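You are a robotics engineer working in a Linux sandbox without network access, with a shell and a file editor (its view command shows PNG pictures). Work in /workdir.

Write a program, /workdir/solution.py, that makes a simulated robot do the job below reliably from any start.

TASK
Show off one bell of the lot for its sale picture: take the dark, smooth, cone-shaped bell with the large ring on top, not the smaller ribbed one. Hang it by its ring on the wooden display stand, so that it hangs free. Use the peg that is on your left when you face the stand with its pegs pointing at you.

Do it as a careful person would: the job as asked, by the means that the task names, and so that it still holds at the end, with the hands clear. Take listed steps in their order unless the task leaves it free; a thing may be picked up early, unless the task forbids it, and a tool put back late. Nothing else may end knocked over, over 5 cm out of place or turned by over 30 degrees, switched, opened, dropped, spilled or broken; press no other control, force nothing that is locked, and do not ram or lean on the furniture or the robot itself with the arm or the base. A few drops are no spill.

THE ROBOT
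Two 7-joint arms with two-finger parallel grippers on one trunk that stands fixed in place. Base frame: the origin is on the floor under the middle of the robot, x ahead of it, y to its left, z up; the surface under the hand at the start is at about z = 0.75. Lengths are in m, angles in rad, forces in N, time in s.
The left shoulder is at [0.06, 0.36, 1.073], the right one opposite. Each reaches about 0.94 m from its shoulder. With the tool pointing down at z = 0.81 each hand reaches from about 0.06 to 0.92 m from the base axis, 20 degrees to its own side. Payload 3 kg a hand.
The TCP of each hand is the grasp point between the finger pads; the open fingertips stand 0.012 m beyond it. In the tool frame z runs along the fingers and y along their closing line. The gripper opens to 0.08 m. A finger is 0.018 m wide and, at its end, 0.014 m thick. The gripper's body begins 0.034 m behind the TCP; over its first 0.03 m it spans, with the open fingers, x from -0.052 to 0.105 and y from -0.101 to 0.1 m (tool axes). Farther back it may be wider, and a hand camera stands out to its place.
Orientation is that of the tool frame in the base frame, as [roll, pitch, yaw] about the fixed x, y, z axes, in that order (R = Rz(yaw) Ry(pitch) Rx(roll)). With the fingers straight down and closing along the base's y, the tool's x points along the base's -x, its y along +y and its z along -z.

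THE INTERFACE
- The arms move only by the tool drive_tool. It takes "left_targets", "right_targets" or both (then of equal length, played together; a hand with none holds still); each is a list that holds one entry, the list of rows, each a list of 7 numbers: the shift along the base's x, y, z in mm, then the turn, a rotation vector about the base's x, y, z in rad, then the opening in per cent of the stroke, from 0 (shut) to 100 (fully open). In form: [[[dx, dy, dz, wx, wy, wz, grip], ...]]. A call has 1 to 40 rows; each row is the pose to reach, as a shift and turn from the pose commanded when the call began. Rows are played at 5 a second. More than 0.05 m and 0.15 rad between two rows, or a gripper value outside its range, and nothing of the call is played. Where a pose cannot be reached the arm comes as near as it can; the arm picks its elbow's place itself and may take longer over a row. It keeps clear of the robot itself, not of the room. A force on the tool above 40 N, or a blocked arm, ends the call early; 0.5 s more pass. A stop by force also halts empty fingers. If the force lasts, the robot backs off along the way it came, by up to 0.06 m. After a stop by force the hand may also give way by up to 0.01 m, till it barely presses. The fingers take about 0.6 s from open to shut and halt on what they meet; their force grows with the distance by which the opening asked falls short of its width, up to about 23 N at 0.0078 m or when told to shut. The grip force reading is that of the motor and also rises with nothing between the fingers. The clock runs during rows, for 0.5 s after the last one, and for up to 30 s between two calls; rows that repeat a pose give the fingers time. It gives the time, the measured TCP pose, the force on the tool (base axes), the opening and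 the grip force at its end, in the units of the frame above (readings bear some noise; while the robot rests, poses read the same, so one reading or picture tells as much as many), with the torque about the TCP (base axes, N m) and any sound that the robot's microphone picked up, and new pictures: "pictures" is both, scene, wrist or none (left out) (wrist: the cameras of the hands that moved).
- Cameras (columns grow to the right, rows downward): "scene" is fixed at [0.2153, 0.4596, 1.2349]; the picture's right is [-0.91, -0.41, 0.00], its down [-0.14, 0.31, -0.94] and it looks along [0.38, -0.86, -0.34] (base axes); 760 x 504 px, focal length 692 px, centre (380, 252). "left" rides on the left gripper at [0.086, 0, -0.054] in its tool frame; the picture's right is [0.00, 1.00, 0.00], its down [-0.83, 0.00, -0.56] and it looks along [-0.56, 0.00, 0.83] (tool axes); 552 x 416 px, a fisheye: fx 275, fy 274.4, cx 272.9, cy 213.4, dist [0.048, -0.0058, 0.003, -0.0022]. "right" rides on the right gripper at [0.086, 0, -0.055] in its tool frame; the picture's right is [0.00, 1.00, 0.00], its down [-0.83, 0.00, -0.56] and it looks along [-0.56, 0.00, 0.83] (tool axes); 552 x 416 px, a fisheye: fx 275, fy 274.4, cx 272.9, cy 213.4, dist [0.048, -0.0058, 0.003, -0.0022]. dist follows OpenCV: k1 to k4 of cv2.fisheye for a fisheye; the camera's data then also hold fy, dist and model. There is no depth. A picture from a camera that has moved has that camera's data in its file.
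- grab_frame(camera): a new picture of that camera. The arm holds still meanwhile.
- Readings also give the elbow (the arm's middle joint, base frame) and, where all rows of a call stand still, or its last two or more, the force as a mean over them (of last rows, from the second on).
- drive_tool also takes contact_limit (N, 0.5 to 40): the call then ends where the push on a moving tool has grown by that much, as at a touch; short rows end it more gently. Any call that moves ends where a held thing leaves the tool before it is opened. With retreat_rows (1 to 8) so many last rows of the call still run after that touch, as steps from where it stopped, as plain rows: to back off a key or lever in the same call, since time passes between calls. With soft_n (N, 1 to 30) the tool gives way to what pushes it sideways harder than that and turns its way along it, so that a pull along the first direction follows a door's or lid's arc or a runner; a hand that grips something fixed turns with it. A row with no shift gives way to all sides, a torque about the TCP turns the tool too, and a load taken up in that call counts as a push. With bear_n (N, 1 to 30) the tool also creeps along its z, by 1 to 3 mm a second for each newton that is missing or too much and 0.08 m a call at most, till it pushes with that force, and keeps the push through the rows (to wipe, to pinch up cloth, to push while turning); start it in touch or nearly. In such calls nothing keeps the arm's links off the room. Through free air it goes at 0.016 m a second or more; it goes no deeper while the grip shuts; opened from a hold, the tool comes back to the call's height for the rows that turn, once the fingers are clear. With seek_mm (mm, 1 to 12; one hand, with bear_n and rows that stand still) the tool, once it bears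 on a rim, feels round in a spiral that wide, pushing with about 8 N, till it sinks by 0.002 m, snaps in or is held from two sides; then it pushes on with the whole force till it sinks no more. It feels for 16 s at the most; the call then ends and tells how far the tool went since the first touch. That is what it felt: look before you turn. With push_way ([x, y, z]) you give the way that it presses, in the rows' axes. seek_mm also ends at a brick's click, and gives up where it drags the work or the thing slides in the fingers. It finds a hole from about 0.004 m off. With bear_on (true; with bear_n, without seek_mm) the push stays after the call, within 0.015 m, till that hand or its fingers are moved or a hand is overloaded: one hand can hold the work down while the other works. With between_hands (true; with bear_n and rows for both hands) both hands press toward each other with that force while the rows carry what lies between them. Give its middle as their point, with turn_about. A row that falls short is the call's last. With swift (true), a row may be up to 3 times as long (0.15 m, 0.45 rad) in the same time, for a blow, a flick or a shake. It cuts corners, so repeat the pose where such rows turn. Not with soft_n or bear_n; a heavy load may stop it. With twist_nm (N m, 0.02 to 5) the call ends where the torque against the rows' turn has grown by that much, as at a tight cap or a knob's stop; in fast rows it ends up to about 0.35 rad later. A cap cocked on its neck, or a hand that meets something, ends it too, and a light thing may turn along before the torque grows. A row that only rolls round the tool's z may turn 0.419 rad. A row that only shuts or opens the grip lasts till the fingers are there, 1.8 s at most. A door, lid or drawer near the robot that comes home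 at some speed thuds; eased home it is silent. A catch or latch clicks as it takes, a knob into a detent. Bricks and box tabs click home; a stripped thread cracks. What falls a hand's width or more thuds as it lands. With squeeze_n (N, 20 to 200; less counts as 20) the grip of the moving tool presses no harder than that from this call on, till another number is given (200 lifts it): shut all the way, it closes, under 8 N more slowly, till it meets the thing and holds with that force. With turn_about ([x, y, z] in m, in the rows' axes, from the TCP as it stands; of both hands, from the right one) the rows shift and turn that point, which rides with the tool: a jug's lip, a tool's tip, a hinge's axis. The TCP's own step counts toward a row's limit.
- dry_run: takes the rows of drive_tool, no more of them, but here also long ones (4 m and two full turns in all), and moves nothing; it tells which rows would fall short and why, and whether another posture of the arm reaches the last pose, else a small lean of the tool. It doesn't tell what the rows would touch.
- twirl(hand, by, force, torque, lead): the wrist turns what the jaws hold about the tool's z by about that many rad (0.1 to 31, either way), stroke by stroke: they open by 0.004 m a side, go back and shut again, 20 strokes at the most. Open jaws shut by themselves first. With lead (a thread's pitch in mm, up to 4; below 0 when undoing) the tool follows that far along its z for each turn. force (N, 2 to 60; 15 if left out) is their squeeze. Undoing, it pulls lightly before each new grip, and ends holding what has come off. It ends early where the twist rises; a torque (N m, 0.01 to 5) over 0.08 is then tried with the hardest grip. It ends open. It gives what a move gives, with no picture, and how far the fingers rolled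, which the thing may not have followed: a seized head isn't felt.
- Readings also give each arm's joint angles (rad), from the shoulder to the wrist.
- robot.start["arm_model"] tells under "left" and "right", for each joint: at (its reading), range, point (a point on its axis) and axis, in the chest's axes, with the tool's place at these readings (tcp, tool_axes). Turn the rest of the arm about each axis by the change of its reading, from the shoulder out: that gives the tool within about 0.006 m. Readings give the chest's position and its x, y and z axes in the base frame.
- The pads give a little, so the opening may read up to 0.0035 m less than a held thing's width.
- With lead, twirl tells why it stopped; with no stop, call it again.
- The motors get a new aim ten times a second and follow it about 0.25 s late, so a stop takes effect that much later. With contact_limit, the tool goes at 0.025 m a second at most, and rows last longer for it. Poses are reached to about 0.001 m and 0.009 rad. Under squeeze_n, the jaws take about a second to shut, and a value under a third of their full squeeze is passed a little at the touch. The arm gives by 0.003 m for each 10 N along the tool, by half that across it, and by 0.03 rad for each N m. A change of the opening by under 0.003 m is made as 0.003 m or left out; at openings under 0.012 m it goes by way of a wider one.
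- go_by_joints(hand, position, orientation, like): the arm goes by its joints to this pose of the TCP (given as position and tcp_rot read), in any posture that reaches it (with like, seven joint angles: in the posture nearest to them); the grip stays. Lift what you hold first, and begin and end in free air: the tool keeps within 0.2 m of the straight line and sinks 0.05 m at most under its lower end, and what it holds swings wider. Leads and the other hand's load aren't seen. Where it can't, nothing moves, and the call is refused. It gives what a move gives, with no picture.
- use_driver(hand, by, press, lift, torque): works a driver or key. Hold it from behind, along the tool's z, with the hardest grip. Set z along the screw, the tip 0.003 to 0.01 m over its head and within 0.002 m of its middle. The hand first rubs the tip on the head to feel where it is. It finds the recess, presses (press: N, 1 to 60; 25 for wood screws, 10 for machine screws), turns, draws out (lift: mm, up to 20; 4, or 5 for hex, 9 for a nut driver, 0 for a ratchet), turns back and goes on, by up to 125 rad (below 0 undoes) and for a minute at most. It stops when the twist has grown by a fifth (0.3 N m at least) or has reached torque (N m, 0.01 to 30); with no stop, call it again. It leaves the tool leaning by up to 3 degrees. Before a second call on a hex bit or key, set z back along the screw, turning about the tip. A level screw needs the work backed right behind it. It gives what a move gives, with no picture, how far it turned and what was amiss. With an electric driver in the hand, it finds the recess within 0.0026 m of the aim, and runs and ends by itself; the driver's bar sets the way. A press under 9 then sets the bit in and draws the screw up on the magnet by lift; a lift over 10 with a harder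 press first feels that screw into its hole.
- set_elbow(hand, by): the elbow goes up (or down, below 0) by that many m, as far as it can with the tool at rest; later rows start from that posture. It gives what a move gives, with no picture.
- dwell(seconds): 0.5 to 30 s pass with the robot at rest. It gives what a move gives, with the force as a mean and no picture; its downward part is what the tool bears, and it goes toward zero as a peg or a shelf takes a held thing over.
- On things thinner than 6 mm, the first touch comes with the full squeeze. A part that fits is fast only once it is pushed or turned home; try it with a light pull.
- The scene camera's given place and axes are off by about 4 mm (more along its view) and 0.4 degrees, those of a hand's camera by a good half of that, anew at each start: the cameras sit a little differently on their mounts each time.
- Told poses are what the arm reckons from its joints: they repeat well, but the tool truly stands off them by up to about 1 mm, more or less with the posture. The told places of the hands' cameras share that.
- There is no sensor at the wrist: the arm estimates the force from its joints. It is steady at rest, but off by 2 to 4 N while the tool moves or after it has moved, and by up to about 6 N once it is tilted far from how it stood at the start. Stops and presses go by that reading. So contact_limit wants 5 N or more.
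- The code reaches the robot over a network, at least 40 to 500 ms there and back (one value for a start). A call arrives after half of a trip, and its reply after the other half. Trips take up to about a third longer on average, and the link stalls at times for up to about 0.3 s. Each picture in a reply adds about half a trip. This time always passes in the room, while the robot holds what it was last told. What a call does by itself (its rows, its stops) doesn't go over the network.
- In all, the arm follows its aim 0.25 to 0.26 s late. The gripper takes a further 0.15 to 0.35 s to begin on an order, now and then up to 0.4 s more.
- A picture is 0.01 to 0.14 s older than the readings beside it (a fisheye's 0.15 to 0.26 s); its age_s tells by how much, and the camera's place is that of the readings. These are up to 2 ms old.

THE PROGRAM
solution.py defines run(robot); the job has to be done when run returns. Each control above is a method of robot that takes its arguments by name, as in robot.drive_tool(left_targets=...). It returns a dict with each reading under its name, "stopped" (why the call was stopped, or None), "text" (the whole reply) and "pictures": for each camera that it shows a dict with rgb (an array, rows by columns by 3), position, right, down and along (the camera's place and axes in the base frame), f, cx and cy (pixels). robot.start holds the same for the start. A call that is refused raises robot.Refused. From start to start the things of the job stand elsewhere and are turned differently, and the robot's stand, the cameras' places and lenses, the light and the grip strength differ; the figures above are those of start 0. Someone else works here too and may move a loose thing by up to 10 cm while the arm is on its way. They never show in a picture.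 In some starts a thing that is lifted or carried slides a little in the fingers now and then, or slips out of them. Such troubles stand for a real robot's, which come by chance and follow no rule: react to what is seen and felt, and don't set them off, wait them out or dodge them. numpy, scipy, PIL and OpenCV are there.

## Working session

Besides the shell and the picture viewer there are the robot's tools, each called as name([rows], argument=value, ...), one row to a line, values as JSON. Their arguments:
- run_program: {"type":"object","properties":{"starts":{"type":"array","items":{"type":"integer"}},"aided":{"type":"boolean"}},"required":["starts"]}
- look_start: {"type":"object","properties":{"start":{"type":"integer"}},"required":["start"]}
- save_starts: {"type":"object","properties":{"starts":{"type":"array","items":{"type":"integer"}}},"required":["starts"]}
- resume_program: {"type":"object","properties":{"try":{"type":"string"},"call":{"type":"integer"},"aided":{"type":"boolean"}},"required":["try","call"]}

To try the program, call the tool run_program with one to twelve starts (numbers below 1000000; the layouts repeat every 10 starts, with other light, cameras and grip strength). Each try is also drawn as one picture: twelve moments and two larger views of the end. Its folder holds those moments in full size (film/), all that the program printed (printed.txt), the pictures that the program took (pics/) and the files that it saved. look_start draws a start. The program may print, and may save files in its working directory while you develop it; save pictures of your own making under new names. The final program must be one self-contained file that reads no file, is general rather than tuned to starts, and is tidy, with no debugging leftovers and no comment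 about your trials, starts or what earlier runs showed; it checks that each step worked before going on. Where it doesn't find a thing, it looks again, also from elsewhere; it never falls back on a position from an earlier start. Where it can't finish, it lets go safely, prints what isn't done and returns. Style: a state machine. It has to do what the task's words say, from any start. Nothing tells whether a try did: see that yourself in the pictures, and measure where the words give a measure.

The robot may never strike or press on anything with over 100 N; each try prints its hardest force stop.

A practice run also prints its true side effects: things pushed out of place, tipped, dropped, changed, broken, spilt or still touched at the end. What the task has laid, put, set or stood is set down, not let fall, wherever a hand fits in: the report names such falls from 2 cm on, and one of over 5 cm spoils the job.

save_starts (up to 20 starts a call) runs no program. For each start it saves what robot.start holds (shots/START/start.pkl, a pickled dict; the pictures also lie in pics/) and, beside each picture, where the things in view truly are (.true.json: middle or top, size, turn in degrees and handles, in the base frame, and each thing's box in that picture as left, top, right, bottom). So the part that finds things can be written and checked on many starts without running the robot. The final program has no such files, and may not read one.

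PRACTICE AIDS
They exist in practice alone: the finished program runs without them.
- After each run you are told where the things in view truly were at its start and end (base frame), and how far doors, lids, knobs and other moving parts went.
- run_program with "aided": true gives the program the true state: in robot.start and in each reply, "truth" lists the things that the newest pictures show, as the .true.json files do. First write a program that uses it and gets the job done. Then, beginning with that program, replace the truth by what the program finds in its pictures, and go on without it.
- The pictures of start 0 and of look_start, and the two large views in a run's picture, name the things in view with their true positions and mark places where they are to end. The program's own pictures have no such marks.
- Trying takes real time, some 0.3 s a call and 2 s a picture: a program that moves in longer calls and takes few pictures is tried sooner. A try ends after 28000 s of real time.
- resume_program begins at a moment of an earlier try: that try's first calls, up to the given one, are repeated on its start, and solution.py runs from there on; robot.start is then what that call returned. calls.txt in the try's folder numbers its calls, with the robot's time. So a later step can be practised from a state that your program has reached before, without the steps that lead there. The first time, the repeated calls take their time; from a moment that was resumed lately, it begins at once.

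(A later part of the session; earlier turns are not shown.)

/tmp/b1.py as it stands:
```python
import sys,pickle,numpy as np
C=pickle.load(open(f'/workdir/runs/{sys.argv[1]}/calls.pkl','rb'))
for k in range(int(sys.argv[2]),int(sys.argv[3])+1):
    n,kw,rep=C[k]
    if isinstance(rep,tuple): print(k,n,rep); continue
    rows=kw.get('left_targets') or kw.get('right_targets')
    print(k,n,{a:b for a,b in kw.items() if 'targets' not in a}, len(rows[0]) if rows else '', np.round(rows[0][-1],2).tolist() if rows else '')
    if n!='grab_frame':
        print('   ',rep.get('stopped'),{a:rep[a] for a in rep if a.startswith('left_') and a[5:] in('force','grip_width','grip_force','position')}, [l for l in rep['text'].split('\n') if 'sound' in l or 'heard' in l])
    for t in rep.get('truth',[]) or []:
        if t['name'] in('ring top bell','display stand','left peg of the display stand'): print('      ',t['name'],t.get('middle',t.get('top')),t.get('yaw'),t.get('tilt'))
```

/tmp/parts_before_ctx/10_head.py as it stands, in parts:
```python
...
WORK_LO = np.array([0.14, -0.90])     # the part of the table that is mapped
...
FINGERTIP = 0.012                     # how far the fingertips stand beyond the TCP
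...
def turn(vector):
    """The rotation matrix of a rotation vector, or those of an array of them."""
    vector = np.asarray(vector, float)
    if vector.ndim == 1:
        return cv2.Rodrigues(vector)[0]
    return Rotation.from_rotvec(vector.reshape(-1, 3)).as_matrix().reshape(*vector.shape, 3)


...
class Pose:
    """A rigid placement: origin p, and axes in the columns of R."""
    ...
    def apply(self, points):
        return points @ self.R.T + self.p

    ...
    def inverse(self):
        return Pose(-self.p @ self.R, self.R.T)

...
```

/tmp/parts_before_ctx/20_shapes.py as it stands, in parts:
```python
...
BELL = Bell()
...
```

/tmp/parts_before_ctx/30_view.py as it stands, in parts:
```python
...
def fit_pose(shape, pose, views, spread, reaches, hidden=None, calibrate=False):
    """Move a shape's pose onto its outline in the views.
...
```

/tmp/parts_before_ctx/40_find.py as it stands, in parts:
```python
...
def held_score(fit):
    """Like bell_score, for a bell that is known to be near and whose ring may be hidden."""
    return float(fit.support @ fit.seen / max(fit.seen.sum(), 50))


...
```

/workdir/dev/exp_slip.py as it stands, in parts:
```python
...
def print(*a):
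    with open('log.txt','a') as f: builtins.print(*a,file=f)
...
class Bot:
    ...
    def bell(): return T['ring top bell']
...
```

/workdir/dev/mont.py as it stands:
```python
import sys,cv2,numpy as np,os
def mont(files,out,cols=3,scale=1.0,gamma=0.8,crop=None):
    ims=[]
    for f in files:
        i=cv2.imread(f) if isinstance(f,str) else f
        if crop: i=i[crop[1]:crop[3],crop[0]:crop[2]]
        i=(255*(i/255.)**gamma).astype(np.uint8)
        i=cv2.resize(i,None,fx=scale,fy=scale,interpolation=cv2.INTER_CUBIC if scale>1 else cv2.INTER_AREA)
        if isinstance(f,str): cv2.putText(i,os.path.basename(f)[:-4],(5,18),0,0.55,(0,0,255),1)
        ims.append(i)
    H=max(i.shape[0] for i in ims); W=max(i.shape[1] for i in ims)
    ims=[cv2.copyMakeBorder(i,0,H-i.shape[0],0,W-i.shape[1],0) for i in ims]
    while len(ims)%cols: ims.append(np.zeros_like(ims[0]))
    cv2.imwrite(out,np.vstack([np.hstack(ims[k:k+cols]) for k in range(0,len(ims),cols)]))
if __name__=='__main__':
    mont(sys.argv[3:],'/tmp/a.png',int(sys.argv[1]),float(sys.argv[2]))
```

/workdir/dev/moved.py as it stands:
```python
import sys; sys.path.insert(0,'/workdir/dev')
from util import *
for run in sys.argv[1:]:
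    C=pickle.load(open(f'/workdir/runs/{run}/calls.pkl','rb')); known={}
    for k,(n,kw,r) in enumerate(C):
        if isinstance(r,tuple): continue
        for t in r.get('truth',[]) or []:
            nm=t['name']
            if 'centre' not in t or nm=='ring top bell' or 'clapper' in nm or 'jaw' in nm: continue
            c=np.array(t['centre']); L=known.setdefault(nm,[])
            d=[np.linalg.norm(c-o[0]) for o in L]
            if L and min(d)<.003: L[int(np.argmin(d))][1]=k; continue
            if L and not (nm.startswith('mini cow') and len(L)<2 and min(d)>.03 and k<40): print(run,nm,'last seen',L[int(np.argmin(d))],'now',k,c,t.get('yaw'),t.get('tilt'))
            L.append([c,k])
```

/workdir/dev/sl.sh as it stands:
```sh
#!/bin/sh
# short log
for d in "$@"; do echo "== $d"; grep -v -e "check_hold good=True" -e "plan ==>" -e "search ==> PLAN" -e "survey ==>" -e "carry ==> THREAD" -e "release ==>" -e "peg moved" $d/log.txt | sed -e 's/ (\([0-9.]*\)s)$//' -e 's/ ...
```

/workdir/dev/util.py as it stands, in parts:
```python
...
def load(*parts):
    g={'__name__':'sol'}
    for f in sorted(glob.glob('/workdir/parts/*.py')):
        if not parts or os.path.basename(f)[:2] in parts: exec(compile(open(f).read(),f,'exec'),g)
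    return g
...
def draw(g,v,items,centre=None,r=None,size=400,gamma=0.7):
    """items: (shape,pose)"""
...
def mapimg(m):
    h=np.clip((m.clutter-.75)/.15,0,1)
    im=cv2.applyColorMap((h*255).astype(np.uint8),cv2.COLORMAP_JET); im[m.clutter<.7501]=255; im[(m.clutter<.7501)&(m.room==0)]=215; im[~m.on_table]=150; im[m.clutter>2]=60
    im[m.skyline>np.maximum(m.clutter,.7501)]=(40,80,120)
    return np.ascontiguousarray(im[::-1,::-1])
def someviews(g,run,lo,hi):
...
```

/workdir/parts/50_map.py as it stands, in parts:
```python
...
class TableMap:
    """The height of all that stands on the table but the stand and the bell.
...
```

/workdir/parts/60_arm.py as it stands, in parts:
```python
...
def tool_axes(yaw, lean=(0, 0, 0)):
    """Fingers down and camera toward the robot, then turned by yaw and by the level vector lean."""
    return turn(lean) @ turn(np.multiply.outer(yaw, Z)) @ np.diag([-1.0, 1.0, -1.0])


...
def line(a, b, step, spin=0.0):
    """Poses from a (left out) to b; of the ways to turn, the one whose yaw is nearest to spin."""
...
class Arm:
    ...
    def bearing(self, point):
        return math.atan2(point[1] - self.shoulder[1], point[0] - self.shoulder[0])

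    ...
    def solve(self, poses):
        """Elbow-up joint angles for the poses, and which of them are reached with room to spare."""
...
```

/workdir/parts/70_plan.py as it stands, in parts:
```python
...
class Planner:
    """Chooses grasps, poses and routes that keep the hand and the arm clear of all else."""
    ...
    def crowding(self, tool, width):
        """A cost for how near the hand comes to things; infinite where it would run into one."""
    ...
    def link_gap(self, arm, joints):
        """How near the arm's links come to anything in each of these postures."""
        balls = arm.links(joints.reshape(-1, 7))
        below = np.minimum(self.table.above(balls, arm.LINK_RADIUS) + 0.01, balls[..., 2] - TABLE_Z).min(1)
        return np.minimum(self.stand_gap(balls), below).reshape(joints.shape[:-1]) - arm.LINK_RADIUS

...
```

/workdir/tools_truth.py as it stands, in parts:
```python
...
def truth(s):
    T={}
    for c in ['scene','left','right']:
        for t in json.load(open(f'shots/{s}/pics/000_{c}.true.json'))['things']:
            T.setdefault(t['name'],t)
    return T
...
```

run_program(starts=[44,51,53,54,57,61,63,46], aided=true)

```text
start 44: the program ran to its end; ended at 397 s after 158 calls; force stops 0; side effects: none; picture: runs/026_start44/film.png
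truly, at the start (base frame, m): ring top bell middle [0.895, 0.129, 0.774], turned -90.0 degrees; left peg of the display stand top [0.45, 0.034, 0.939], turned 41.0 degrees; display stand middle [0.487, 0.068, 0.849], turned 41.0 degrees; small chain bell middle [0.676, -0.131, 0.756], turned to -0.2 degrees (shut 0.0, open 360.0); brass turtle middle [0.583, 0.311, 0.757], turned -50.0 degrees; mini cow bell clip jaw middle [0.772, -0.086, 0.793], turned to -0.0 degrees (shut 0.0, open 32.0); mini cow bell clip jaw middle [0.754, -0.049, 0.793], turned to -0.0 degrees (shut 0.0, open 32.0); mini cow bell clip middle [0.777, -0.085, 0.787], turned to -0.6 degrees (shut -55.0, open 55.0); medium chain bell middle [0.75, -0.153, 0.757], turned to -1.3 degrees (shut 0.0, open 360.0); mini cow bell clip middle [0.759, -0.048, 0.787], turned to -0.6 degrees (shut -55.0, open 55.0); tiny string bell clapper middle [0.6, 0.111, 0.755], turned to 0.1 degrees (shut -26.0, open 26.0); tiny string bell middle [0.613, 0.105, 0.761], turned to 0.1 degrees (shut 0.0, open 360.0); tiny chain bell middle [0.625, -0.033, 0.756], turned to 0.0 degrees (shut 0.0, open 360.0); large chain bell middle [0.783, -0.176, 0.759], turned to 0.3 degrees (shut 0.0, open 360.0); bead chain middle [0.792, -0.227, 0.758], turned -90.0 degrees; flower handle bell middle [0.819, -0.118, 0.804], turned -86.0 degrees
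truly, at the end (base frame, m): ring top bell middle [0.929, 0.071, 0.774], turned 0.0 degrees; left peg of the display stand top [0.45, 0.034, 0.939], turned 41.0 degrees; postal scale tare button middle [0.494, -0.535, 0.769], slid to -0.0 (shut 0.0, open 0.002); ball can lid middle [0.729, 0.535, 0.957], turned -55.0 degrees; large poly bag middle [0.562, 0.444, 0.752]; postal scale middle [0.58, -0.48, 0.759], turned -90.0 degrees; tennis ball middle [0.73, 0.533, 0.918], turned -90.0 degrees; pen middle [0.515, -0.625, 0.755], turned -30.0 degrees; brass turtle middle [0.583, 0.311, 0.757], turned -50.0 degrees
truly, parts that move: small chain bell turns from 0 (shut) to 360 (open) degrees: -0.2 at the start, -0.2 to -0.2 on the way, -0.2 at the end; mini cow bell clip jaw turns from 0 (shut) to 32 (open) degrees: -0 at the start, -0 to -0 on the way, -0 at the end; mini cow bell clip jaw turns from 0 (shut) to 32 (open) degrees: -0 at the start, -0 to -0 on the way, -0 at the end; mini cow bell clip turns from -55 (shut) to 55 (open) degrees: -0.6 at the start, -0.6 to -0.6 on the way, -0.6 at the end; medium chain bell turns from 0 (shut) to 360 (open) degrees: -1.3 at the start, -1.3 to -1.3 on the way, -1.3 at the end; mini cow bell clip turns from -55 (shut) to 55 (open) degrees: -0.6 at the start, -0.6 to -0.6 on the way, -0.6 at the end; tiny string bell clapper turns from -26 (shut) to 26 (open) degrees: 0.1 at the start, 0.1 to 0.1 on the way, 0.1 at the end; tiny string bell turns from 0 (shut) to 360 (open) degrees: 0.1 at the start, 0.1 to 0.1 on the way, 0.1 at the end
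Not done: the bell does not hang on the left peg, because the hand cannot get at the bell.

start 51: the program ran to its end; ended at 108 s after 49 calls; force stops 0; side effects: none; picture: runs/026_start51/film.png
truly, at the start (base frame, m): ring top bell middle [0.902, 0.158, 0.774], turned 83.0 degrees; left peg of the display stand top [0.578, -0.152, 0.939], turned 114.0 degrees; tiny string bell middle [0.613, 0.154, 0.761], turned to 0.1 degrees (shut 0.0, open 360.0); small string bell middle [0.74, 0.215, 0.764], turned to -3.0 degrees (shut 0.0, open 360.0); brass turtle middle [0.583, 0.361, 0.757], turned -50.0 degrees; ball can lid middle [0.729, 0.585, 0.957], turned -55.0 degrees; totem pole bell middle [0.817, 0.099, 0.802], turned -69.0 degrees; medium string bell middle [0.856, 0.258, 0.765], turned to -0.1 degrees (shut 0.0, open 360.0); tennis ball middle [0.73, 0.583, 0.918], turned -90.0 degrees; iron frog figurine middle [0.698, 0.49, 0.767], turned -120.0 degrees; ribbed bell middle [0.755, 0.047, 0.766], turned -42.0 degrees; tiny chain bell middle [0.625, 0.017, 0.756], turned to 0.0 degrees (shut 0.0, open 360.0); large poly bag middle [0.563, 0.494, 0.752]; mini cow bell clip jaw middle [0.754, 0.001, 0.793], turned to -0.0 degrees (shut 0.0, open 32.0); iron horse figurine middle [0.807, 0.499, 0.792], turned -78.0 degrees; mini cow bell clip middle [0.759, 0.002, 0.787], turned to -0.6 degrees (shut -55.0, open 55.0)
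truly, at the end (base frame, m): ring top bell middle [0.576, -0.154, 0.922], turned 101.0 degrees; left peg of the display stand top [0.578, -0.153, 0.939], turned 114.0 degrees; postal scale tare button middle [0.494, -0.485, 0.769], slid to -0.0 (shut 0.0, open 0.002); pen middle [0.515, -0.575, 0.755], turned -30.0 degrees; postal scale middle [0.58, -0.43, 0.759], turned -90.0 degrees; large poly bag middle [0.563, 0.494, 0.752]; ball can lid middle [0.729, 0.585, 0.957], turned -55.0 degrees; brass turtle middle [0.583, 0.361, 0.757], turned -50.0 degrees; tennis ball middle [0.73, 0.583, 0.918], turned -90.0 degrees
truly, parts that move: tiny string bell turns from 0 (shut) to 360 (open) degrees: 0.1 at the start, 0.1 to 0.1 on the way, 0.1 at the end; small string bell turns from 0 (shut) to 360 (open) degrees: -3 at the start, -3 to -3 on the way, -3 at the end; medium string bell turns from 0 (shut) to 360 (open) degrees: -0.1 at the start, -0.1 to -0.1 on the way, -0.1 at the end; tiny chain bell turns from 0 (shut) to 360 (open) degrees: 0 at the start, 0 to 0 on the way, 0 at the end; mini cow bell clip jaw turns from 0 (shut) to 32 (open) degrees: -0 at the start, -0 to -0 on the way, -0 at the end; mini cow bell clip turns from -55 (shut) to 55 (open) degrees: -0.6 at the start, -0.6 to -0.6 on the way, -0.6 at the end; postal scale tare button slides from 0 (shut) to 2 (open) mm: -0 at the start, -0 to -0 on the way, -0 at the end; small chain bell clapper turns from -26 (shut) to 26 (open) degrees: 0 at the start, 0 to 0 on the way, 0 at the end
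The bell hangs by its ring on the left peg.

start 53: the program ran to its end; ended at 200 s after 85 calls; force stops 0; side effects: none; picture: runs/026_start53/film.png
truly, at the start (base frame, m): ring top bell middle [0.843, 0.142, 0.774], turned 69.0 degrees; left peg of the display stand top [0.504, 0.054, 0.939], turned -24.0 degrees; ball can lid middle [0.729, 0.535, 0.957], turned -55.0 degrees; tennis ball middle [0.73, 0.533, 0.918], turned -90.0 degrees; small chain bell middle [0.676, -0.131, 0.756], turned to -0.2 degrees (shut 0.0, open 360.0); tiny chain bell middle [0.625, -0.033, 0.756], turned to 0.0 degrees (shut 0.0, open 360.0); display stand middle [0.55, 0.035, 0.849], turned -24.0 degrees; medium chain bell middle [0.75, -0.153, 0.757], turned to -1.3 degrees (shut 0.0, open 360.0); mini cow bell clip jaw middle [0.772, -0.086, 0.793], turned to -0.0 degrees (shut 0.0, open 32.0); brass turtle middle [0.583, 0.311, 0.757], turned -50.0 degrees; mini cow bell clip jaw middle [0.754, -0.049, 0.793], turned to -0.0 degrees (shut 0.0, open 32.0); tennis ball can middle [0.729, 0.535, 0.854], turned -55.0 degrees; mini cow bell clip middle [0.777, -0.085, 0.787], turned to -0.6 degrees (shut -55.0, open 55.0); mini cow bell clip middle [0.759, -0.048, 0.787], turned to -0.6 degrees (shut -55.0, open 55.0); large chain bell middle [0.783, -0.176, 0.759], turned to 0.3 degrees (shut 0.0, open 360.0); iron frog figurine middle [0.698, 0.44, 0.767], turned -120.0 degrees
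truly, at the end (base frame, m): ring top bell middle [0.505, 0.055, 0.922], turned 162.0 degrees; left peg of the display stand top [0.504, 0.053, 0.939], turned -24.0 degrees; postal scale tare button middle [0.494, -0.535, 0.769], slid to -0.0 (shut 0.0, open 0.002); ball can lid middle [0.729, 0.535, 0.957], turned -55.0 degrees; large poly bag middle [0.563, 0.444, 0.752]; postal scale middle [0.58, -0.48, 0.759], turned -90.0 degrees; tennis ball middle [0.73, 0.533, 0.918], turned -90.0 degrees; pen middle [0.515, -0.625, 0.755], turned -30.0 degrees; brass turtle middle [0.583, 0.311, 0.757], turned -50.0 degrees
truly, parts that move: small chain bell turns from 0 (shut) to 360 (open) degrees: -0.2 at the start, -0.2 to -0.2 on the way, -0.2 at the end; tiny chain bell turns from 0 (shut) to 360 (open) degrees: 0 at the start, 0 to 0 on the way, 0 at the end; medium chain bell turns from 0 (shut) to 360 (open) degrees: -1.3 at the start, -1.3 to -1.3 on the way, -1.3 at the end; mini cow bell clip jaw turns from 0 (shut) to 32 (open) degrees: -0 at the start, -0 to -0 on the way, -0 at the end; mini cow bell clip jaw turns from 0 (shut) to 32 (open) degrees: -0 at the start, -0 to -0 on the way, -0 at the end; mini cow bell clip turns from -55 (shut) to 55 (open) degrees: -0.6 at the start, -0.6 to -0.6 on the way, -0.6 at the end; mini cow bell clip turns from -55 (shut) to 55 (open) degrees: -0.6 at the start, -0.6 to -0.6 on the way, -0.6 at the end; large chain bell turns from 0 (shut) to 360 (open) degrees: 0.3 at the start, 0.3 to 0.3 on the way, 0.3 at the end
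The bell hangs by its ring on the left peg.

start 54: the program ran to its end; ended at 124 s after 55 calls; force stops 0; side effects: none; picture: runs/026_start54/film.png
truly, at the start (base frame, m): ring top bell middle [0.895, 0.129, 0.774], turned -90.0 degrees; left peg of the display stand top [0.45, 0.034, 0.939], turned 41.0 degrees; brass turtle middle [0.583, 0.311, 0.757], turned -50.0 degrees; ball can lid middle [0.729, 0.535, 0.957], turned -55.0 degrees; tennis ball middle [0.73, 0.533, 0.918], turned -90.0 degrees; large poly bag middle [0.563, 0.444, 0.752]; iron frog figurine middle [0.698, 0.44, 0.767], turned -120.0 degrees; tennis ball can middle [0.729, 0.535, 0.854], turned -55.0 degrees; display stand middle [0.487, 0.068, 0.849], turned 41.0 degrees; tiny string bell middle [0.613, 0.104, 0.761], turned to 0.1 degrees (shut 0.0, open 360.0); small string bell middle [0.74, 0.165, 0.764], turned to -3.0 degrees (shut 0.0, open 360.0); tennis ball middle [0.73, 0.533, 0.786], turned -90.0 degrees; iron horse figurine middle [0.807, 0.449, 0.792], turned -78.0 degrees; small chain bell middle [0.676, -0.131, 0.756], turned to -0.2 degrees (shut 0.0, open 360.0); small chain bell clapper middle [0.663, -0.134, 0.753], turned to 0.0 degrees (shut -26.0, open 26.0); mini cow bell clip jaw middle [0.772, -0.086, 0.793], turned to -0.0 degrees (shut 0.0, open 32.0)
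truly, at the end (base frame, m): ring top bell middle [0.449, 0.036, 0.922], turned -146.0 degrees; left peg of the display stand top [0.45, 0.035, 0.939], turned 40.0 degrees; postal scale tare button middle [0.494, -0.535, 0.769], slid to -0.0 (shut 0.0, open 0.002); ball can lid middle [0.729, 0.535, 0.957], turned -55.0 degrees; large poly bag middle [0.563, 0.444, 0.752]; postal scale middle [0.58, -0.48, 0.759], turned -90.0 degrees; pen middle [0.515, -0.625, 0.755], turned -30.0 degrees; tennis ball middle [0.73, 0.533, 0.918], turned -90.0 degrees; brass turtle middle [0.583, 0.311, 0.757], turned -50.0 degrees
truly, parts that move: tiny string bell turns from 0 (shut) to 360 (open) degrees: 0.1 at the start, 0.1 to 0.1 on the way, 0.1 at the end; small string bell turns from 0 (shut) to 360 (open) degrees: -3 at the start, -3 to -3 on the way, -3 at the end; small chain bell turns from 0 (shut) to 360 (open) degrees: -0.2 at the start, -0.2 to -0.2 on the way, -0.2 at the end; small chain bell clapper turns from -26 (shut) to 26 (open) degrees: 0 at the start, 0 to 0 on the way, 0 at the end; mini cow bell clip jaw turns from 0 (shut) to 32 (open) degrees: -0 at the start, -0 to -0 on the way, -0 at the end; mini cow bell clip jaw turns from 0 (shut) to 32 (open) degrees: -0 at the start, -0 to -0 on the way, -0 at the end; mini cow bell clip turns from -55 (shut) to 55 (open) degrees: -0.6 at the start, -0.6 to -0.6 on the way, -0.6 at the end; mini cow bell clip jaw turns from 0 (shut) to 32 (open) degrees: -0 at the start, -0 to -0 on the way, -0 at the end
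The bell hangs by its ring on the left peg.

start 57: the program ran to its end; ended at 147 s after 69 calls; force stops 0; side effects: none; picture: runs/026_start57/film.png
truly, at the start (base frame, m): ring top bell middle [0.843, 0.061, 0.774], turned 98.0 degrees; left peg of the display stand top [0.623, -0.074, 0.939], turned 104.0 degrees; postal scale tare button middle [0.644, -0.285, 0.769], slid to -0.0 (shut 0.0, open 0.002); postal scale middle [0.73, -0.23, 0.759], turned -90.0 degrees; pen middle [0.665, -0.375, 0.755], turned -30.0 degrees; display stand middle [0.609, -0.026, 0.849], turned 104.0 degrees; tiny chain bell middle [0.775, 0.217, 0.756], turned to 0.0 degrees (shut 0.0, open 360.0); small chain bell clapper middle [0.813, 0.116, 0.753], turned to 0.0 degrees (shut -26.0, open 26.0); packing card middle [0.68, -0.51, 0.75], turned -93.0 degrees
truly, at the end (base frame, m): ring top bell middle [0.622, -0.075, 0.922], turned 113.0 degrees; left peg of the display stand top [0.623, -0.074, 0.939], turned 104.0 degrees
truly, parts that move: postal scale tare button slides from 0 (shut) to 2 (open) mm: -0 at the start, -0 to -0 on the way, -0 at the end; tiny chain bell turns from 0 (shut) to 360 (open) degrees: 0 at the start, 0 to 0 on the way, 0 at the end; small chain bell clapper turns from -26 (shut) to 26 (open) degrees: 0 at the start, 0 to 0 on the way, 0 at the end; small chain bell turns from 0 (shut) to 360 (open) degrees: -0.2 at the start, -0.2 to -0.2 on the way, -0.2 at the end; medium chain bell clapper turns from -25 (shut) to 25 (open) degrees: 0 at the start, 0 to 0 on the way, 0 at the end; medium chain bell turns from 0 (shut) to 360 (open) degrees: -1.3 at the start, -1.3 to -1.3 on the way, -1.3 at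 the end; mini cow bell clip jaw turns from 0 (shut) to 32 (open) degrees: -0 at the start, -0 to -0 on the way, -0 at the end; large chain bell turns from 0 (shut) to 360 (open) degrees: 0.3 at the start, 0.3 to 0.3 on the way, 0.3 at the end
The bell hangs by its ring on the left peg.

start 61: the program ran to its end; ended at 121 s after 50 calls; force stops 0; side effects: none; picture: runs/026_start61/film.png
truly, at the start (base frame, m): ring top bell middle [0.902, 0.158, 0.774], turned 83.0 degrees; left peg of the display stand top [0.578, -0.152, 0.939], turned 114.0 degrees; postal scale middle [0.58, -0.43, 0.759], turned -90.0 degrees; display stand middle [0.556, -0.107, 0.849], turned 114.0 degrees; postal scale tare button middle [0.494, -0.485, 0.769], slid to -0.0 (shut 0.0, open 0.002); tiny string bell middle [0.613, 0.155, 0.761], turned to 0.1 degrees (shut 0.0, open 360.0); makeup brush middle [0.74, -0.32, 0.766], turned -10.0 degrees; small chain bell clapper middle [0.663, -0.084, 0.753], turned to 0.0 degrees (shut -26.0, open 26.0); small chain bell middle [0.676, -0.081, 0.756], turned to -0.2 degrees (shut 0.0, open 360.0); pen middle [0.515, -0.575, 0.755], turned -30.0 degrees; brass turtle middle [0.583, 0.361, 0.757], turned -50.0 degrees; tiny chain bell middle [0.625, 0.017, 0.756], turned to 0.0 degrees (shut 0.0, open 360.0); medium chain bell clapper middle [0.736, -0.105, 0.754], turned to 0.0 degrees (shut -25.0, open 25.0); small string bell middle [0.74, 0.215, 0.764], turned to -3.0 degrees (shut 0.0, open 360.0); long white box lid middle [0.83, -0.43, 0.795], turned -87.0 degrees; bead chain middle [0.792, -0.177, 0.758], turned -90.0 degrees
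truly, at the end (base frame, m): ring top bell middle [0.577, -0.153, 0.922], turned 112.0 degrees; left peg of the display stand top [0.577, -0.152, 0.939], turned 114.0 degrees; postal scale tare button middle [0.494, -0.485, 0.769], slid to -0.0 (shut 0.0, open 0.002); pen middle [0.515, -0.575, 0.755], turned -30.0 degrees; large poly bag middle [0.562, 0.494, 0.752]; postal scale middle [0.58, -0.43, 0.759], turned -90.0 degrees; ball can lid middle [0.729, 0.585, 0.957], turned -55.0 degrees; brass turtle middle [0.583, 0.361, 0.757], turned -50.0 degrees; tennis ball middle [0.73, 0.583, 0.918], turned -90.0 degrees
truly, parts that move: postal scale tare button slides from 0 (shut) to 2 (open) mm: -0 at the start, -0 to -0 on the way, -0 at the end; tiny string bell turns from 0 (shut) to 360 (open) degrees: 0.1 at the start, 0.1 to 0.1 on the way, 0.1 at the end; small chain bell clapper turns from -26 (shut) to 26 (open) degrees: 0 at the start, 0 to 0 on the way, 0 at the end; small chain bell turns from 0 (shut) to 360 (open) degrees: -0.2 at the start, -0.2 to -0.2 on the way, -0.2 at the end; tiny chain bell turns from 0 (shut) to 360 (open) degrees: 0 at the start, 0 to 0 on the way, 0 at the end; medium chain bell clapper turns from -25 (shut) to 25 (open) degrees: 0 at the start, 0 to 0 on the way, 0 at the end; small string bell turns from 0 (shut) to 360 (open) degrees: -3 at the start, -3 to -3 on the way, -3 at the end; medium chain bell turns from 0 (shut) to 360 (open) degrees: -1.3 at the start, -1.3 to -1.3 on the way, -1.3 at the end
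The bell hangs by its ring on the left peg.

start 63: the program ran to its end; ended at 126 s after 52 calls; force stops 0; side effects: none; picture: runs/026_start63/film.png
truly, at the start (base frame, m): ring top bell middle [0.843, 0.142, 0.774], turned 69.0 degrees; left peg of the display stand top [0.504, 0.054, 0.939], turned -24.0 degrees; ball can lid middle [0.729, 0.535, 0.957], turned -55.0 degrees; tennis ball middle [0.73, 0.533, 0.918], turned -90.0 degrees; brass turtle middle [0.583, 0.311, 0.757], turned -50.0 degrees; tennis ball can middle [0.729, 0.535, 0.854], turned -55.0 degrees; large poly bag middle [0.563, 0.444, 0.752]; small chain bell middle [0.676, -0.131, 0.756], turned to -0.2 degrees (shut 0.0, open 360.0); iron frog figurine middle [0.698, 0.44, 0.767], turned -120.0 degrees; mini cow bell clip jaw middle [0.772, -0.086, 0.793], turned to -0.0 degrees (shut 0.0, open 32.0); medium chain bell middle [0.75, -0.153, 0.757], turned to -1.3 degrees (shut 0.0, open 360.0); mini cow bell clip middle [0.777, -0.085, 0.787], turned to -0.6 degrees (shut -55.0, open 55.0); mini cow bell clip jaw middle [0.754, -0.049, 0.793], turned to -0.0 degrees (shut 0.0, open 32.0); large chain bell middle [0.783, -0.176, 0.759], turned to 0.3 degrees (shut 0.0, open 360.0); iron horse figurine middle [0.807, 0.449, 0.792], turned -78.0 degrees; bead chain middle [0.792, -0.227, 0.758], turned -90.0 degrees
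truly, at the end (base frame, m): ring top bell middle [0.498, 0.039, 0.923], turned 15.0 degrees; left peg of the display stand top [0.503, 0.053, 0.939], turned -21.0 degrees; postal scale tare button middle [0.494, -0.535, 0.769], slid to -0.0 (shut 0.0, open 0.002); ball can lid middle [0.729, 0.535, 0.957], turned -55.0 degrees; large poly bag middle [0.563, 0.444, 0.752]; postal scale middle [0.58, -0.48, 0.759], turned -90.0 degrees; tennis ball middle [0.73, 0.533, 0.918], turned -90.0 degrees; pen middle [0.515, -0.625, 0.755], turned -30.0 degrees; brass turtle middle [0.583, 0.311, 0.757], turned -50.0 degrees; brass fish middle [0.569, 0.612, 0.757], turned -70.0 degrees
truly, parts that move: small chain bell turns from 0 (shut) to 360 (open) degrees: -0.2 at the start, -0.2 to -0.2 on the way, -0.2 at the end; mini cow bell clip jaw turns from 0 (shut) to 32 (open) degrees: -0 at the start, -0 to -0 on the way, -0 at the end; medium chain bell turns from 0 (shut) to 360 (open) degrees: -1.3 at the start, -1.3 to -1.3 on the way, -1.3 at the end; mini cow bell clip turns from -55 (shut) to 55 (open) degrees: -0.6 at the start, -0.6 to -0.6 on the way, -0.6 at the end; mini cow bell clip jaw turns from 0 (shut) to 32 (open) degrees: -0 at the start, -0 to -0 on the way, -0 at the end; large chain bell turns from 0 (shut) to 360 (open) degrees: 0.3 at the start, 0.3 to 0.3 on the way, 0.3 at the end; mini cow bell clip turns from -55 (shut) to 55 (open) degrees: -0.6 at the start, -0.6 to -0.6 on the way, -0.6 at the end; mini cow bell clip turns from -55 (shut) to 55 (open) degrees: -0.6 at the start, -0.6 to -0.6 on the way, -0.6 at the end
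The bell hangs by its ring on the left peg.

start 46: the program ran to its end; ended at 159 s after 66 calls; force stops 0; side effects: none; picture: runs/026_start46/film.png
truly, at the start (base frame, m): ring top bell middle [0.77, 0.202, 0.774], turned -93.0 degrees; left peg of the display stand top [0.429, -0.057, 0.939], turned -43.0 degrees; ball can lid middle [0.729, 0.535, 0.957], turned -55.0 degrees; display stand middle [0.467, -0.09, 0.849], turned -43.0 degrees; small chain bell clapper middle [0.663, -0.134, 0.753], turned to 0.0 degrees (shut -26.0, open 26.0); small chain bell middle [0.676, -0.131, 0.756], turned to -0.2 degrees (shut 0.0, open 360.0); tennis ball middle [0.73, 0.533, 0.918], turned -90.0 degrees; postal scale middle [0.58, -0.48, 0.759], turned -90.0 degrees; medium chain bell clapper middle [0.736, -0.155, 0.754], turned to 0.0 degrees (shut -25.0, open 25.0); medium chain bell middle [0.75, -0.153, 0.757], turned to -1.3 degrees (shut 0.0, open 360.0); makeup brush middle [0.74, -0.37, 0.766], turned -10.0 degrees; bead chain middle [0.792, -0.227, 0.758], turned -90.0 degrees; large chain bell middle [0.783, -0.176, 0.759], turned to 0.3 degrees (shut 0.0, open 360.0); mini cow bell clip jaw middle [0.772, -0.086, 0.793], turned to -0.0 degrees (shut 0.0, open 32.0); brass turtle middle [0.583, 0.311, 0.757], turned -50.0 degrees; tiny chain bell middle [0.625, -0.033, 0.756], turned to 0.0 degrees (shut 0.0, open 360.0)
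truly, at the end (base frame, m): ring top bell middle [0.431, -0.056, 0.921], turned -43.0 degrees; left peg of the display stand top [0.43, -0.057, 0.939], turned -43.0 degrees; postal scale tare button middle [0.494, -0.535, 0.769], slid to -0.0 (shut 0.0, open 0.002); ball can lid middle [0.729, 0.535, 0.957], turned -55.0 degrees; large poly bag middle [0.563, 0.444, 0.752]; postal scale middle [0.58, -0.48, 0.759], turned -90.0 degrees; tennis ball middle [0.73, 0.533, 0.918], turned -90.0 degrees; pen middle [0.515, -0.625, 0.755], turned -30.0 degrees; brass fish middle [0.569, 0.612, 0.757], turned -70.0 degrees
truly, parts that move: small chain bell clapper turns from -26 (shut) to 26 (open) degrees: 0 at the start, 0 to 0 on the way, 0 at the end; small chain bell turns from 0 (shut) to 360 (open) degrees: -0.2 at the start, -0.2 to -0.2 on the way, -0.2 at the end; medium chain bell clapper turns from -25 (shut) to 25 (open) degrees: 0 at the start, 0 to 0 on the way, 0 at the end; medium chain bell turns from 0 (shut) to 360 (open) degrees: -1.3 at the start, -1.3 to -1.3 on the way, -1.3 at the end; large chain bell turns from 0 (shut) to 360 (open) degrees: 0.3 at the start, 0.3 to 0.3 on the way, 0.3 at the end; mini cow bell clip jaw turns from 0 (shut) to 32 (open) degrees: -0 at the start, -0 to -0 on the way, -0 at the end; tiny chain bell turns from 0 (shut) to 360 (open) degrees: 0 at the start, 0 to 0 on the way, 0 at the end; mini cow bell clip jaw turns from 0 (shut) to 32 (open) degrees: -0 at the start, -0 to -0 on the way, -0 at the end
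The bell hangs by its ring on the left peg.
```

```bash
cd /workdir; dev/sl.sh runs/026_start44 | grep -v 'spot .*None' | cut -c1-150 | head -40; dev/sl.sh runs/026_start63 | cut -c1-170 | tail -12; python dev/moved.py $(ls runs | grep ^026_) | grep -v 'tennis ball' | head
```

```text
== runs/026_start44
[17] calibrate left stand [485.3  67.1 750. ] tilt 0 mount [-0.6 -0.7  0.4 -1.   1.4  2.6]
[24] inspect spot [0.892 0.128] -> [894.3 127.4 748.1] tilt 1
[24] grasp left RING_FACES STAND cost 4.25 pick 4.25 pitch -7 roll -25 yaw -91 in [-0.03  0.    0.06]
[30] grasp left RING_EDGES HANG cost 3.01 pick 2.74 pitch -29 roll 0 yaw -172 in [ 0.   -0.    0.07]
[35] setback the bell was not where it had been seen
[35] take ==> SEARCH t=70 left w=0.0360 TRUE [0.915, 0.073, 0.774] y-89 t0
[49] inspect spot [0.914 0.072] -> [914.7  71.6 747.1] tilt 2
[49] grasp left RING_FACES STAND cost 10.53 pick 10.53 pitch -37 roll -9 yaw 176 in [0.   0.01 0.07]
[54] grasp left RING_FACES STAND cost 10.53 pick 10.53 pitch -37 roll -9 yaw 176 in [0.   0.01 0.07]
[62] grasp left RING_FACES STAND cost 10.53 pick 10.53 pitch -37 roll -9 yaw 176 in [0.   0.01 0.07]
  [72] STOP stopped in row 1 (left hand): the held thing left the tool
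[72] take raised Blocked: stopped in row 1 (left hand): the held thing left the tool
[72] setback stopped in row 1 (left hand): the held thing left the tool
[75] recover ==> SEARCH t=162 left w=0.0100 TRUE [0.929, 0.071, 0.774] y0 t0
[89] inspect spot [0.928 0.069] -> [928.7  68.9 746.7] tilt 1
[89] grasp None
[94] grasp None
[102] grasp None
[102] setback the hand cannot get at the bell
[116] inspect spot [0.928 0.069] -> [928.2  68.8 747.2] tilt 1
[116] grasp None
[121] grasp None
[129] grasp None
[129] setback the hand cannot get at the bell
[143] inspect spot [0.928 0.069] -> [928.   69.  747.7] tilt 1
[143] grasp None
[148] grasp None
[156] grasp None
[156] setback the hand cannot get at the bell
[158] finish NOT DONE the hand cannot get at the bell
[23] inspect spot [0.842 0.142] -> [843.4 142.3 749.3] tilt 0
[23] grasp left RING_EDGES HANG cost 3.08 pick 2.68 pitch 25 roll -12 yaw -40 in [-0.07  0.02  0.13]
[29] grasp left RING_EDGES HANG cost 2.49 pick 1.93 pitch -25 roll 0 yaw 151 in [-0.   -0.    0.07]
[41] take ==> CARRY t=83 left w=0.0137 TRUE [0.843, 0.142, 0.774] y69 t1
[41] route held: 56 rows, bell low mm 8 8 8 23 22 8 8 8 8 8 8 8 8 8 8 8 8 8 8 8 8 8 8 8 12 66 119 131
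  [46] STOP stopped in row 8 (left hand): the held thing left the tool
  dropped near [0.499 0.041 0.943] w 0.0115
[46] thread raised Dropped: the bell slipped out of the fingers
[49] recover ==> VERIFY t=119 left w=0.0214 TRUE [0.498, 0.039, 0.923] y15 t1
[51] hanging_bell 1.00 [1. 1. 1.] depth 8.9 miss [ 0.6 -0.2 -1.8]
[51] verify ==> DONE t=122 left w=0.0214 TRUE [0.498, 0.039, 0.923] y15 t1
[52] finish DONE
```

```bash
cd /workdir; cat dev/moves.py | head -30; python dev/moves.py | cut -c1-140 | tail -50
```

```text
import sys,glob,pickle,numpy as np,os
for f in sorted(glob.glob('/workdir/runs/*/calls.pkl')):
    C=pickle.load(open(f,'rb')); last=None; R={}; touched=-9
    for k,(n,kw,r) in enumerate(C):
        if isinstance(r,tuple): continue
        R.update(r); near=min(((np.linalg.norm(np.array(R[s+'_position'])-last),s) for s in('left','right')),default=None) if last is not None and 'left_position' in R else (9,'left')
        if near[0]<0.06 and R[near[1]+'_grip_force']>2: touched=k
        for t in r.get('truth',[]) or []:
            if t['name']!='ring top bell': continue
            c=np.array(t['centre'])
            if last is not None and k-touched>6 and 0.03<np.linalg.norm(c-last)<0.11 and abs(c[2]-last[2])<.003 and c[2]<.78:
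                sp=lambda p:min(np.hypot(p[0]-.06,p[1]-y) for y in(.36,-.36))
                print(f.split('/')[-2],k,last[:2],c[:2],'d %.3f span %.3f -> %.3f  r %.3f hand %.2f'%(np.linalg.norm(c-last),sp(last),sp(c),np.hypot(*c[:2]),near[0]))
            last=c
011_start2 38 [0.743 0.054] [0.675 0.009] d 0.082 span 0.748 -> 0.708  r 0.675 hand 0.04
011_start3 36 [0.843 0.142] [0.807 0.106] d 0.051 span 0.813 -> 0.789  r 0.814 hand 0.04
012_start18 33 [0.701 0.081] [ 0.68  -0.014] d 0.097 span 0.699 -> 0.710  r 0.680 hand 0.09
012_start6 39 [0.77  0.202] [0.757 0.26 ] d 0.059 span 0.727 -> 0.704  r 0.800 hand 0.05
015_start18 40 [0.701 0.081] [0.727 0.127] d 0.053 span 0.699 -> 0.707  r 0.738 hand 0.04
017_start13 45 [0.843 0.142] [0.915 0.074] d 0.099 span 0.813 -> 0.902  r 0.918 hand 0.05
017_start15 46 [ 0.867 -0.264] [ 0.825 -0.323] d 0.072 span 0.813 -> 0.766  r 0.886 hand 0.04
018_start11 38 [0.902 0.158] [0.848 0.171] d 0.056 span 0.866 -> 0.810  r 0.865 hand 0.08
018_start3 41 [0.843 0.142] [0.785 0.128] d 0.060 span 0.813 -> 0.761  r 0.795 hand 0.09
019_start17 36 [0.843 0.061] [0.869 0.   ] d 0.066 span 0.838 -> 0.885  r 0.869 hand 0.08
019_start21 40 [0.902 0.158] [0.943 0.081] d 0.087 span 0.866 -> 0.926  r 0.946 hand 0.04
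019_start23 72 [0.843 0.142] [0.866 0.091] d 0.056 span 0.813 -> 0.850  r 0.871 hand 0.05
019_start24 51 [0.895 0.129] [0.839 0.121] d 0.057 span 0.866 -> 0.815  r 0.848 hand 0.09
019_start29 71 [0.729 0.11 ] [0.709 0.039] d 0.074 span 0.714 -> 0.724  r 0.710 hand 0.09
019_start31 38 [0.902 0.158] [0.858 0.187] d 0.053 span 0.866 -> 0.817  r 0.878 hand 0.08
025_start22 29 [0.743 0.054] [0.647 0.031] d 0.099 span 0.748 -> 0.673  r 0.648 hand 0.08
025_start30 33 [ 0.756 -0.051] [ 0.663 -0.045] d 0.093 span 0.762 -> 0.680  r 0.665 hand 0.09
025_start38 30 [0.701 0.081] [0.701 0.015] d 0.066 span 0.699 -> 0.728  r 0.701 hand 0.04
025_start41 37 [0.902 0.158] [0.923 0.111] d 0.051 span 0.866 -> 0.898  r 0.930 hand 0.04
026_start44 32 [0.895 0.129] [0.915 0.073] d 0.059 span 0.866 -> 0.902  r 0.918 hand 0.09
026_start46 28 [0.77  0.202] [0.745 0.255] d 0.059 span 0.727 -> 0.693  r 0.787 hand 0.08
026_start57 29 [0.843 0.061] [0.774 0.09 ] d 0.075 span 0.838 -> 0.763  r 0.779 hand 0.04
```

```bash
cd /workdir; cat > /tmp/c1.py <<'E'
import sys; sys.path.insert(0,'/workdir/dev')
from util import *
np.set_printoptions(precision=1,suppress=True,linewidth=200)
g=load(); globals().update({k:v for k,v in g.items() if not k.startswith('__')})
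ims=[]
for run,lo,hi in (('026_start44',69,72),('025_start41',73,77)):
    arms,V,T,stand=someviews(g,run,lo,hi)
    for v in V:
        t=v.truth['ring top bell']; bell=Pose([*t['centre'][:2],0.75],turn(np.radians(t['yaw']+90)*Z))
        fit=fit_pose(BELL,bell,[v],[0.002,0.002,0.002,0.02,0.02,0.08],(8,5,3,2)); h=v.tool.inverse()@fit.pose; h0=v.tool.inverse()@bell
        print(run,v.call,'w',v.width,'ring fit',h.apply(BELL.RING_MIDDLE)*1000,'true',h0.apply(BELL.RING_MIDDLE)*1000,'hole',np.round(h0.R[:,0],2).tolist(),'%.2f'%held_score(fit))
        ims.append(draw(g,v,[(BELL,fit.pose)],r=70,size=300))
cv2.imwrite('/tmp/a.png',np.hstack(ims))
E
python /tmp/c1.py; python /tmp/b1.py 026_start44 70 74 | cut -c1-250
```

```text
026_start44 69 w 0.026 ring fit [ 0.4 -0.  17.5] true [-1.6 -0.2 19.7] hole [0.8, -0.14, 0.58] 0.99
026_start44 71 w 0.026 ring fit [7.1 0.3 8.9] true [ 5.7  0.1 10.3] hole [0.81, -0.13, 0.58] 0.97
025_start41 73 w 0.0264 ring fit [-3.9  1.  18.8] true [-6.8  1.3 20.4] hole [-0.8, 0.22, -0.55] 0.98
025_start41 75 w 0.0264 ring fit [ 3.4 -0.3  8.5] true [0.3 0.4 9.8] hole [-0.8, 0.22, -0.56] 1.00
025_start41 77 w 0.0134 ring fit [2.2 0.1 9.4] true [0.1 0.4 9.9] hole [-0.8, 0.22, -0.56] 0.60
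70 drive_tool {'contact_limit': 10} 3 [0.12, -1.84, -11.41, -0.0, 0.01, 0.01, 32.5]
    None {'left_position': [0.9044, 0.0751, 0.7943], 'left_force': [1.5, -1.4, -0.2], 'left_grip_width': 0.026, 'left_grip_force': 0.0} []
       ring top bell None -89.0 0
       left peg of the display stand [0.45, 0.034, 0.939] 41.0 None
71 grab_frame {'camera': 'left'}  
       ring top bell None -89.0 0
       left peg of the display stand [0.45, 0.034, 0.939] 41.0 None
72 drive_tool {'squeeze_n': 20} 6 [0.0, 0.0, 0.0, 0.0, 0.0, 0.0, 0.0]
    stopped in row 1 (left hand): the held thing left the tool; the commanded pose is now the measured one {'left_position': [0.9046, 0.0754, 0.7946], 'left_force': [0.9, -1.6, -1.4], 'left_grip_width': 0.0, 'left_grip_force': 0.0} []
       ring top bell None 0.0 0
       left peg of the display stand [0.45, 0.034, 0.939] 41.0 None
73 dwell {'seconds': 1.0}  
    None {'left_position': [0.9046, 0.0755, 0.7947], 'left_force': [1.0, -1.5, -1.4], 'left_grip_width': 0.0, 'left_grip_force': 0.1} []
       ring top bell None 0.0 0
       left peg of the display stand [0.45, 0.034, 0.939] 41.0 None
74 drive_tool {'squeeze_n': 20} 6 [0.0, 0.0, 0.0, 0.0, 0.0, 0.0, 12.5]
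    None {'left_position': [0.9046, 0.0754, 0.7947], 'left_force': [1.0, -1.5, -1.4], 'left_grip_width': 0.01, 'left_grip_force': 0.0} []
       ring top bell None 0.0 0
       left peg of the display stand [0.45, 0.034, 0.939] 41.0 None
```

View /tmp/a.png

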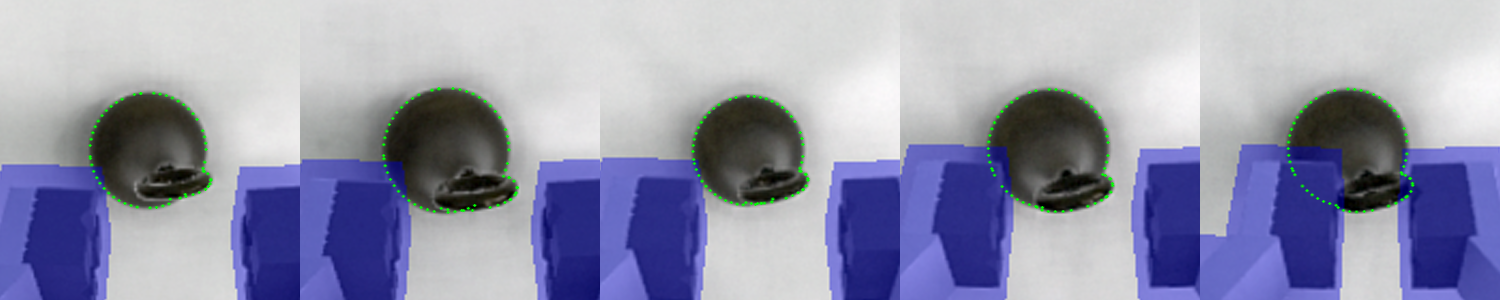

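```bash
cd /workdir; cat > /tmp/c2.py <<'E'
import sys; sys.path.insert(0,'/workdir/dev')
from util import *
np.set_printoptions(precision=3,suppress=True,linewidth=200)
g=load(); globals().update({k:v for k,v in g.items() if not k.startswith('__')})
run,hi=sys.argv[1],int(sys.argv[2])
arms,V,T,stand=someviews(g,run,1,hi); arm=arms['left']
t=T['ring top bell']; bell=Pose([*t['centre'][:2],0.7475],turn(np.radians(t['yaw']+90)*Z))
m=TableMap(V[-30:],stand,bell); P=Planner(list(arms.values()),m)
d=dict(m.__dict__); d.pop('stand'); d.pop('grown'); pickle.dump((bell.p,bell.R,stand.p,stand.R,d),open(f'/tmp/{run}.pkl','wb'))
im=mapimg(m); 
def px(p): return (int(im.shape[1]-(p[1]-WORK_LO[1])/.004),int(im.shape[0]-(p[0]-WORK_LO[0])/.004))
cv2.circle(im,px(bell.p),4,(0,0,0),-1); cv2.line(im,px(bell.p),px(arm.shoulder),(0,0,0)); cv2.imwrite('/tmp/a.png',cv2.resize(im[20:230,110:290],None,fx=3,fy=3,interpolation=0))
b=arm.bearing(bell.p); ring=bell.apply(BELL.RING_MIDDLE); side=turn(b*Z)@Y
for way in (0,-15,15):
  for lean in (38,44,50,56):
    row=[]
    for yaw in (180,195,210,165,150,0,15,-15):
        R=tool_axes(b+np.radians(yaw),-np.radians(lean)*turn(np.radians(way)*Z)@side)
        bs=np.arange(-0.002,0.014,0.001); tools=[Pose(ring+R@[0,0,k-FINGERTIP],R) for k in bs]
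        j,ok=arm.solve(tools); k=np.flatnonzero(ok); 
        if not len(k): row.append('%4d:    --     '%yaw); continue
        k=k[-1]; row.append('%4d:%2.0f c%4.1f g%2.0f'%(yaw,bs[k]*1000,P.crowding(tools[k],0.026),min(99,1000*P.link_gap(arm,j[k]))))
    print('%3d'%way,lean,' '.join(row))
E
python /tmp/c2.py 026_start44 62
```

```text
  0 38  180: 0 c inf g 8  195: 0 c 3.0 g 7  210: 0 c inf g 7  165: 0 c inf g 8  150:    --         0: 0 c inf g 7   15: 0 c inf g 7  -15: 0 c inf g 7
  0 44  180: 6 c inf g-3  195: 6 c inf g-3  210: 6 c inf g-3  165: 6 c inf g-3  150:    --         0: 6 c inf g-3   15: 6 c inf g-3  -15: 6 c inf g-3
  0 50  180: 8 c inf g-13  195: 8 c inf g-13  210: 8 c inf g-13  165: 8 c inf g-13  150:    --         0: 8 c inf g-13   15: 8 c inf g-13  -15: 8 c inf g-13
  0 56  180: 6 c inf g-17  195: 6 c inf g-17  210: 6 c inf g-17  165: 6 c inf g-17  150:    --         0: 6 c inf g-17   15: 6 c inf g-17  -15: 6 c inf g-17
-15 38  180:    --       195:    --       210:    --       165:    --       150:    --         0:    --        15:    --       -15:    --     
-15 44  180: 4 c inf g20  195: 4 c inf g19  210: 4 c inf g19  165:    --       150:    --         0: 4 c inf g19   15: 4 c inf g19  -15: 4 c inf g19
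-15 50  180:    --       195: 7 c inf g15  210: 7 c inf g15  165:    --       150:    --         0: 7 c inf g15   15: 7 c inf g15  -15: 7 c inf g14
-15 56  180:    --       195: 8 c inf g 9  210: 8 c inf g 9  165:    --       150:    --         0: 8 c inf g 9   15: 8 c inf g 9  -15: 8 c inf g 9
 15 38  180:    --       195:    --       210:    --       165:    --       150:    --         0:    --        15:    --       -15:    --     
 15 44  180: 4 c inf g-15  195: 4 c inf g-15  210: 4 c inf g-15  165: 4 c inf g-15  150: 4 c inf g-15    0: 4 c inf g-15   15: 4 c inf g-15  -15: 4 c inf g-16
 15 50  180: 7 c inf g-29  195: 7 c inf g-29  210: 7 c inf g-29  165: 7 c inf g-29  150: 7 c inf g-29    0: 7 c inf g-29   15: 7 c inf g-29  -15: 7 c inf g-29
 15 56  180: 8 c inf g-35  195: 8 c inf g-35  210: 8 c inf g-35  165: 8 c inf g-35  150: 8 c inf g-35    0: 8 c inf g-35   15: 8 c inf g-35  -15: 8 c inf g-35
```

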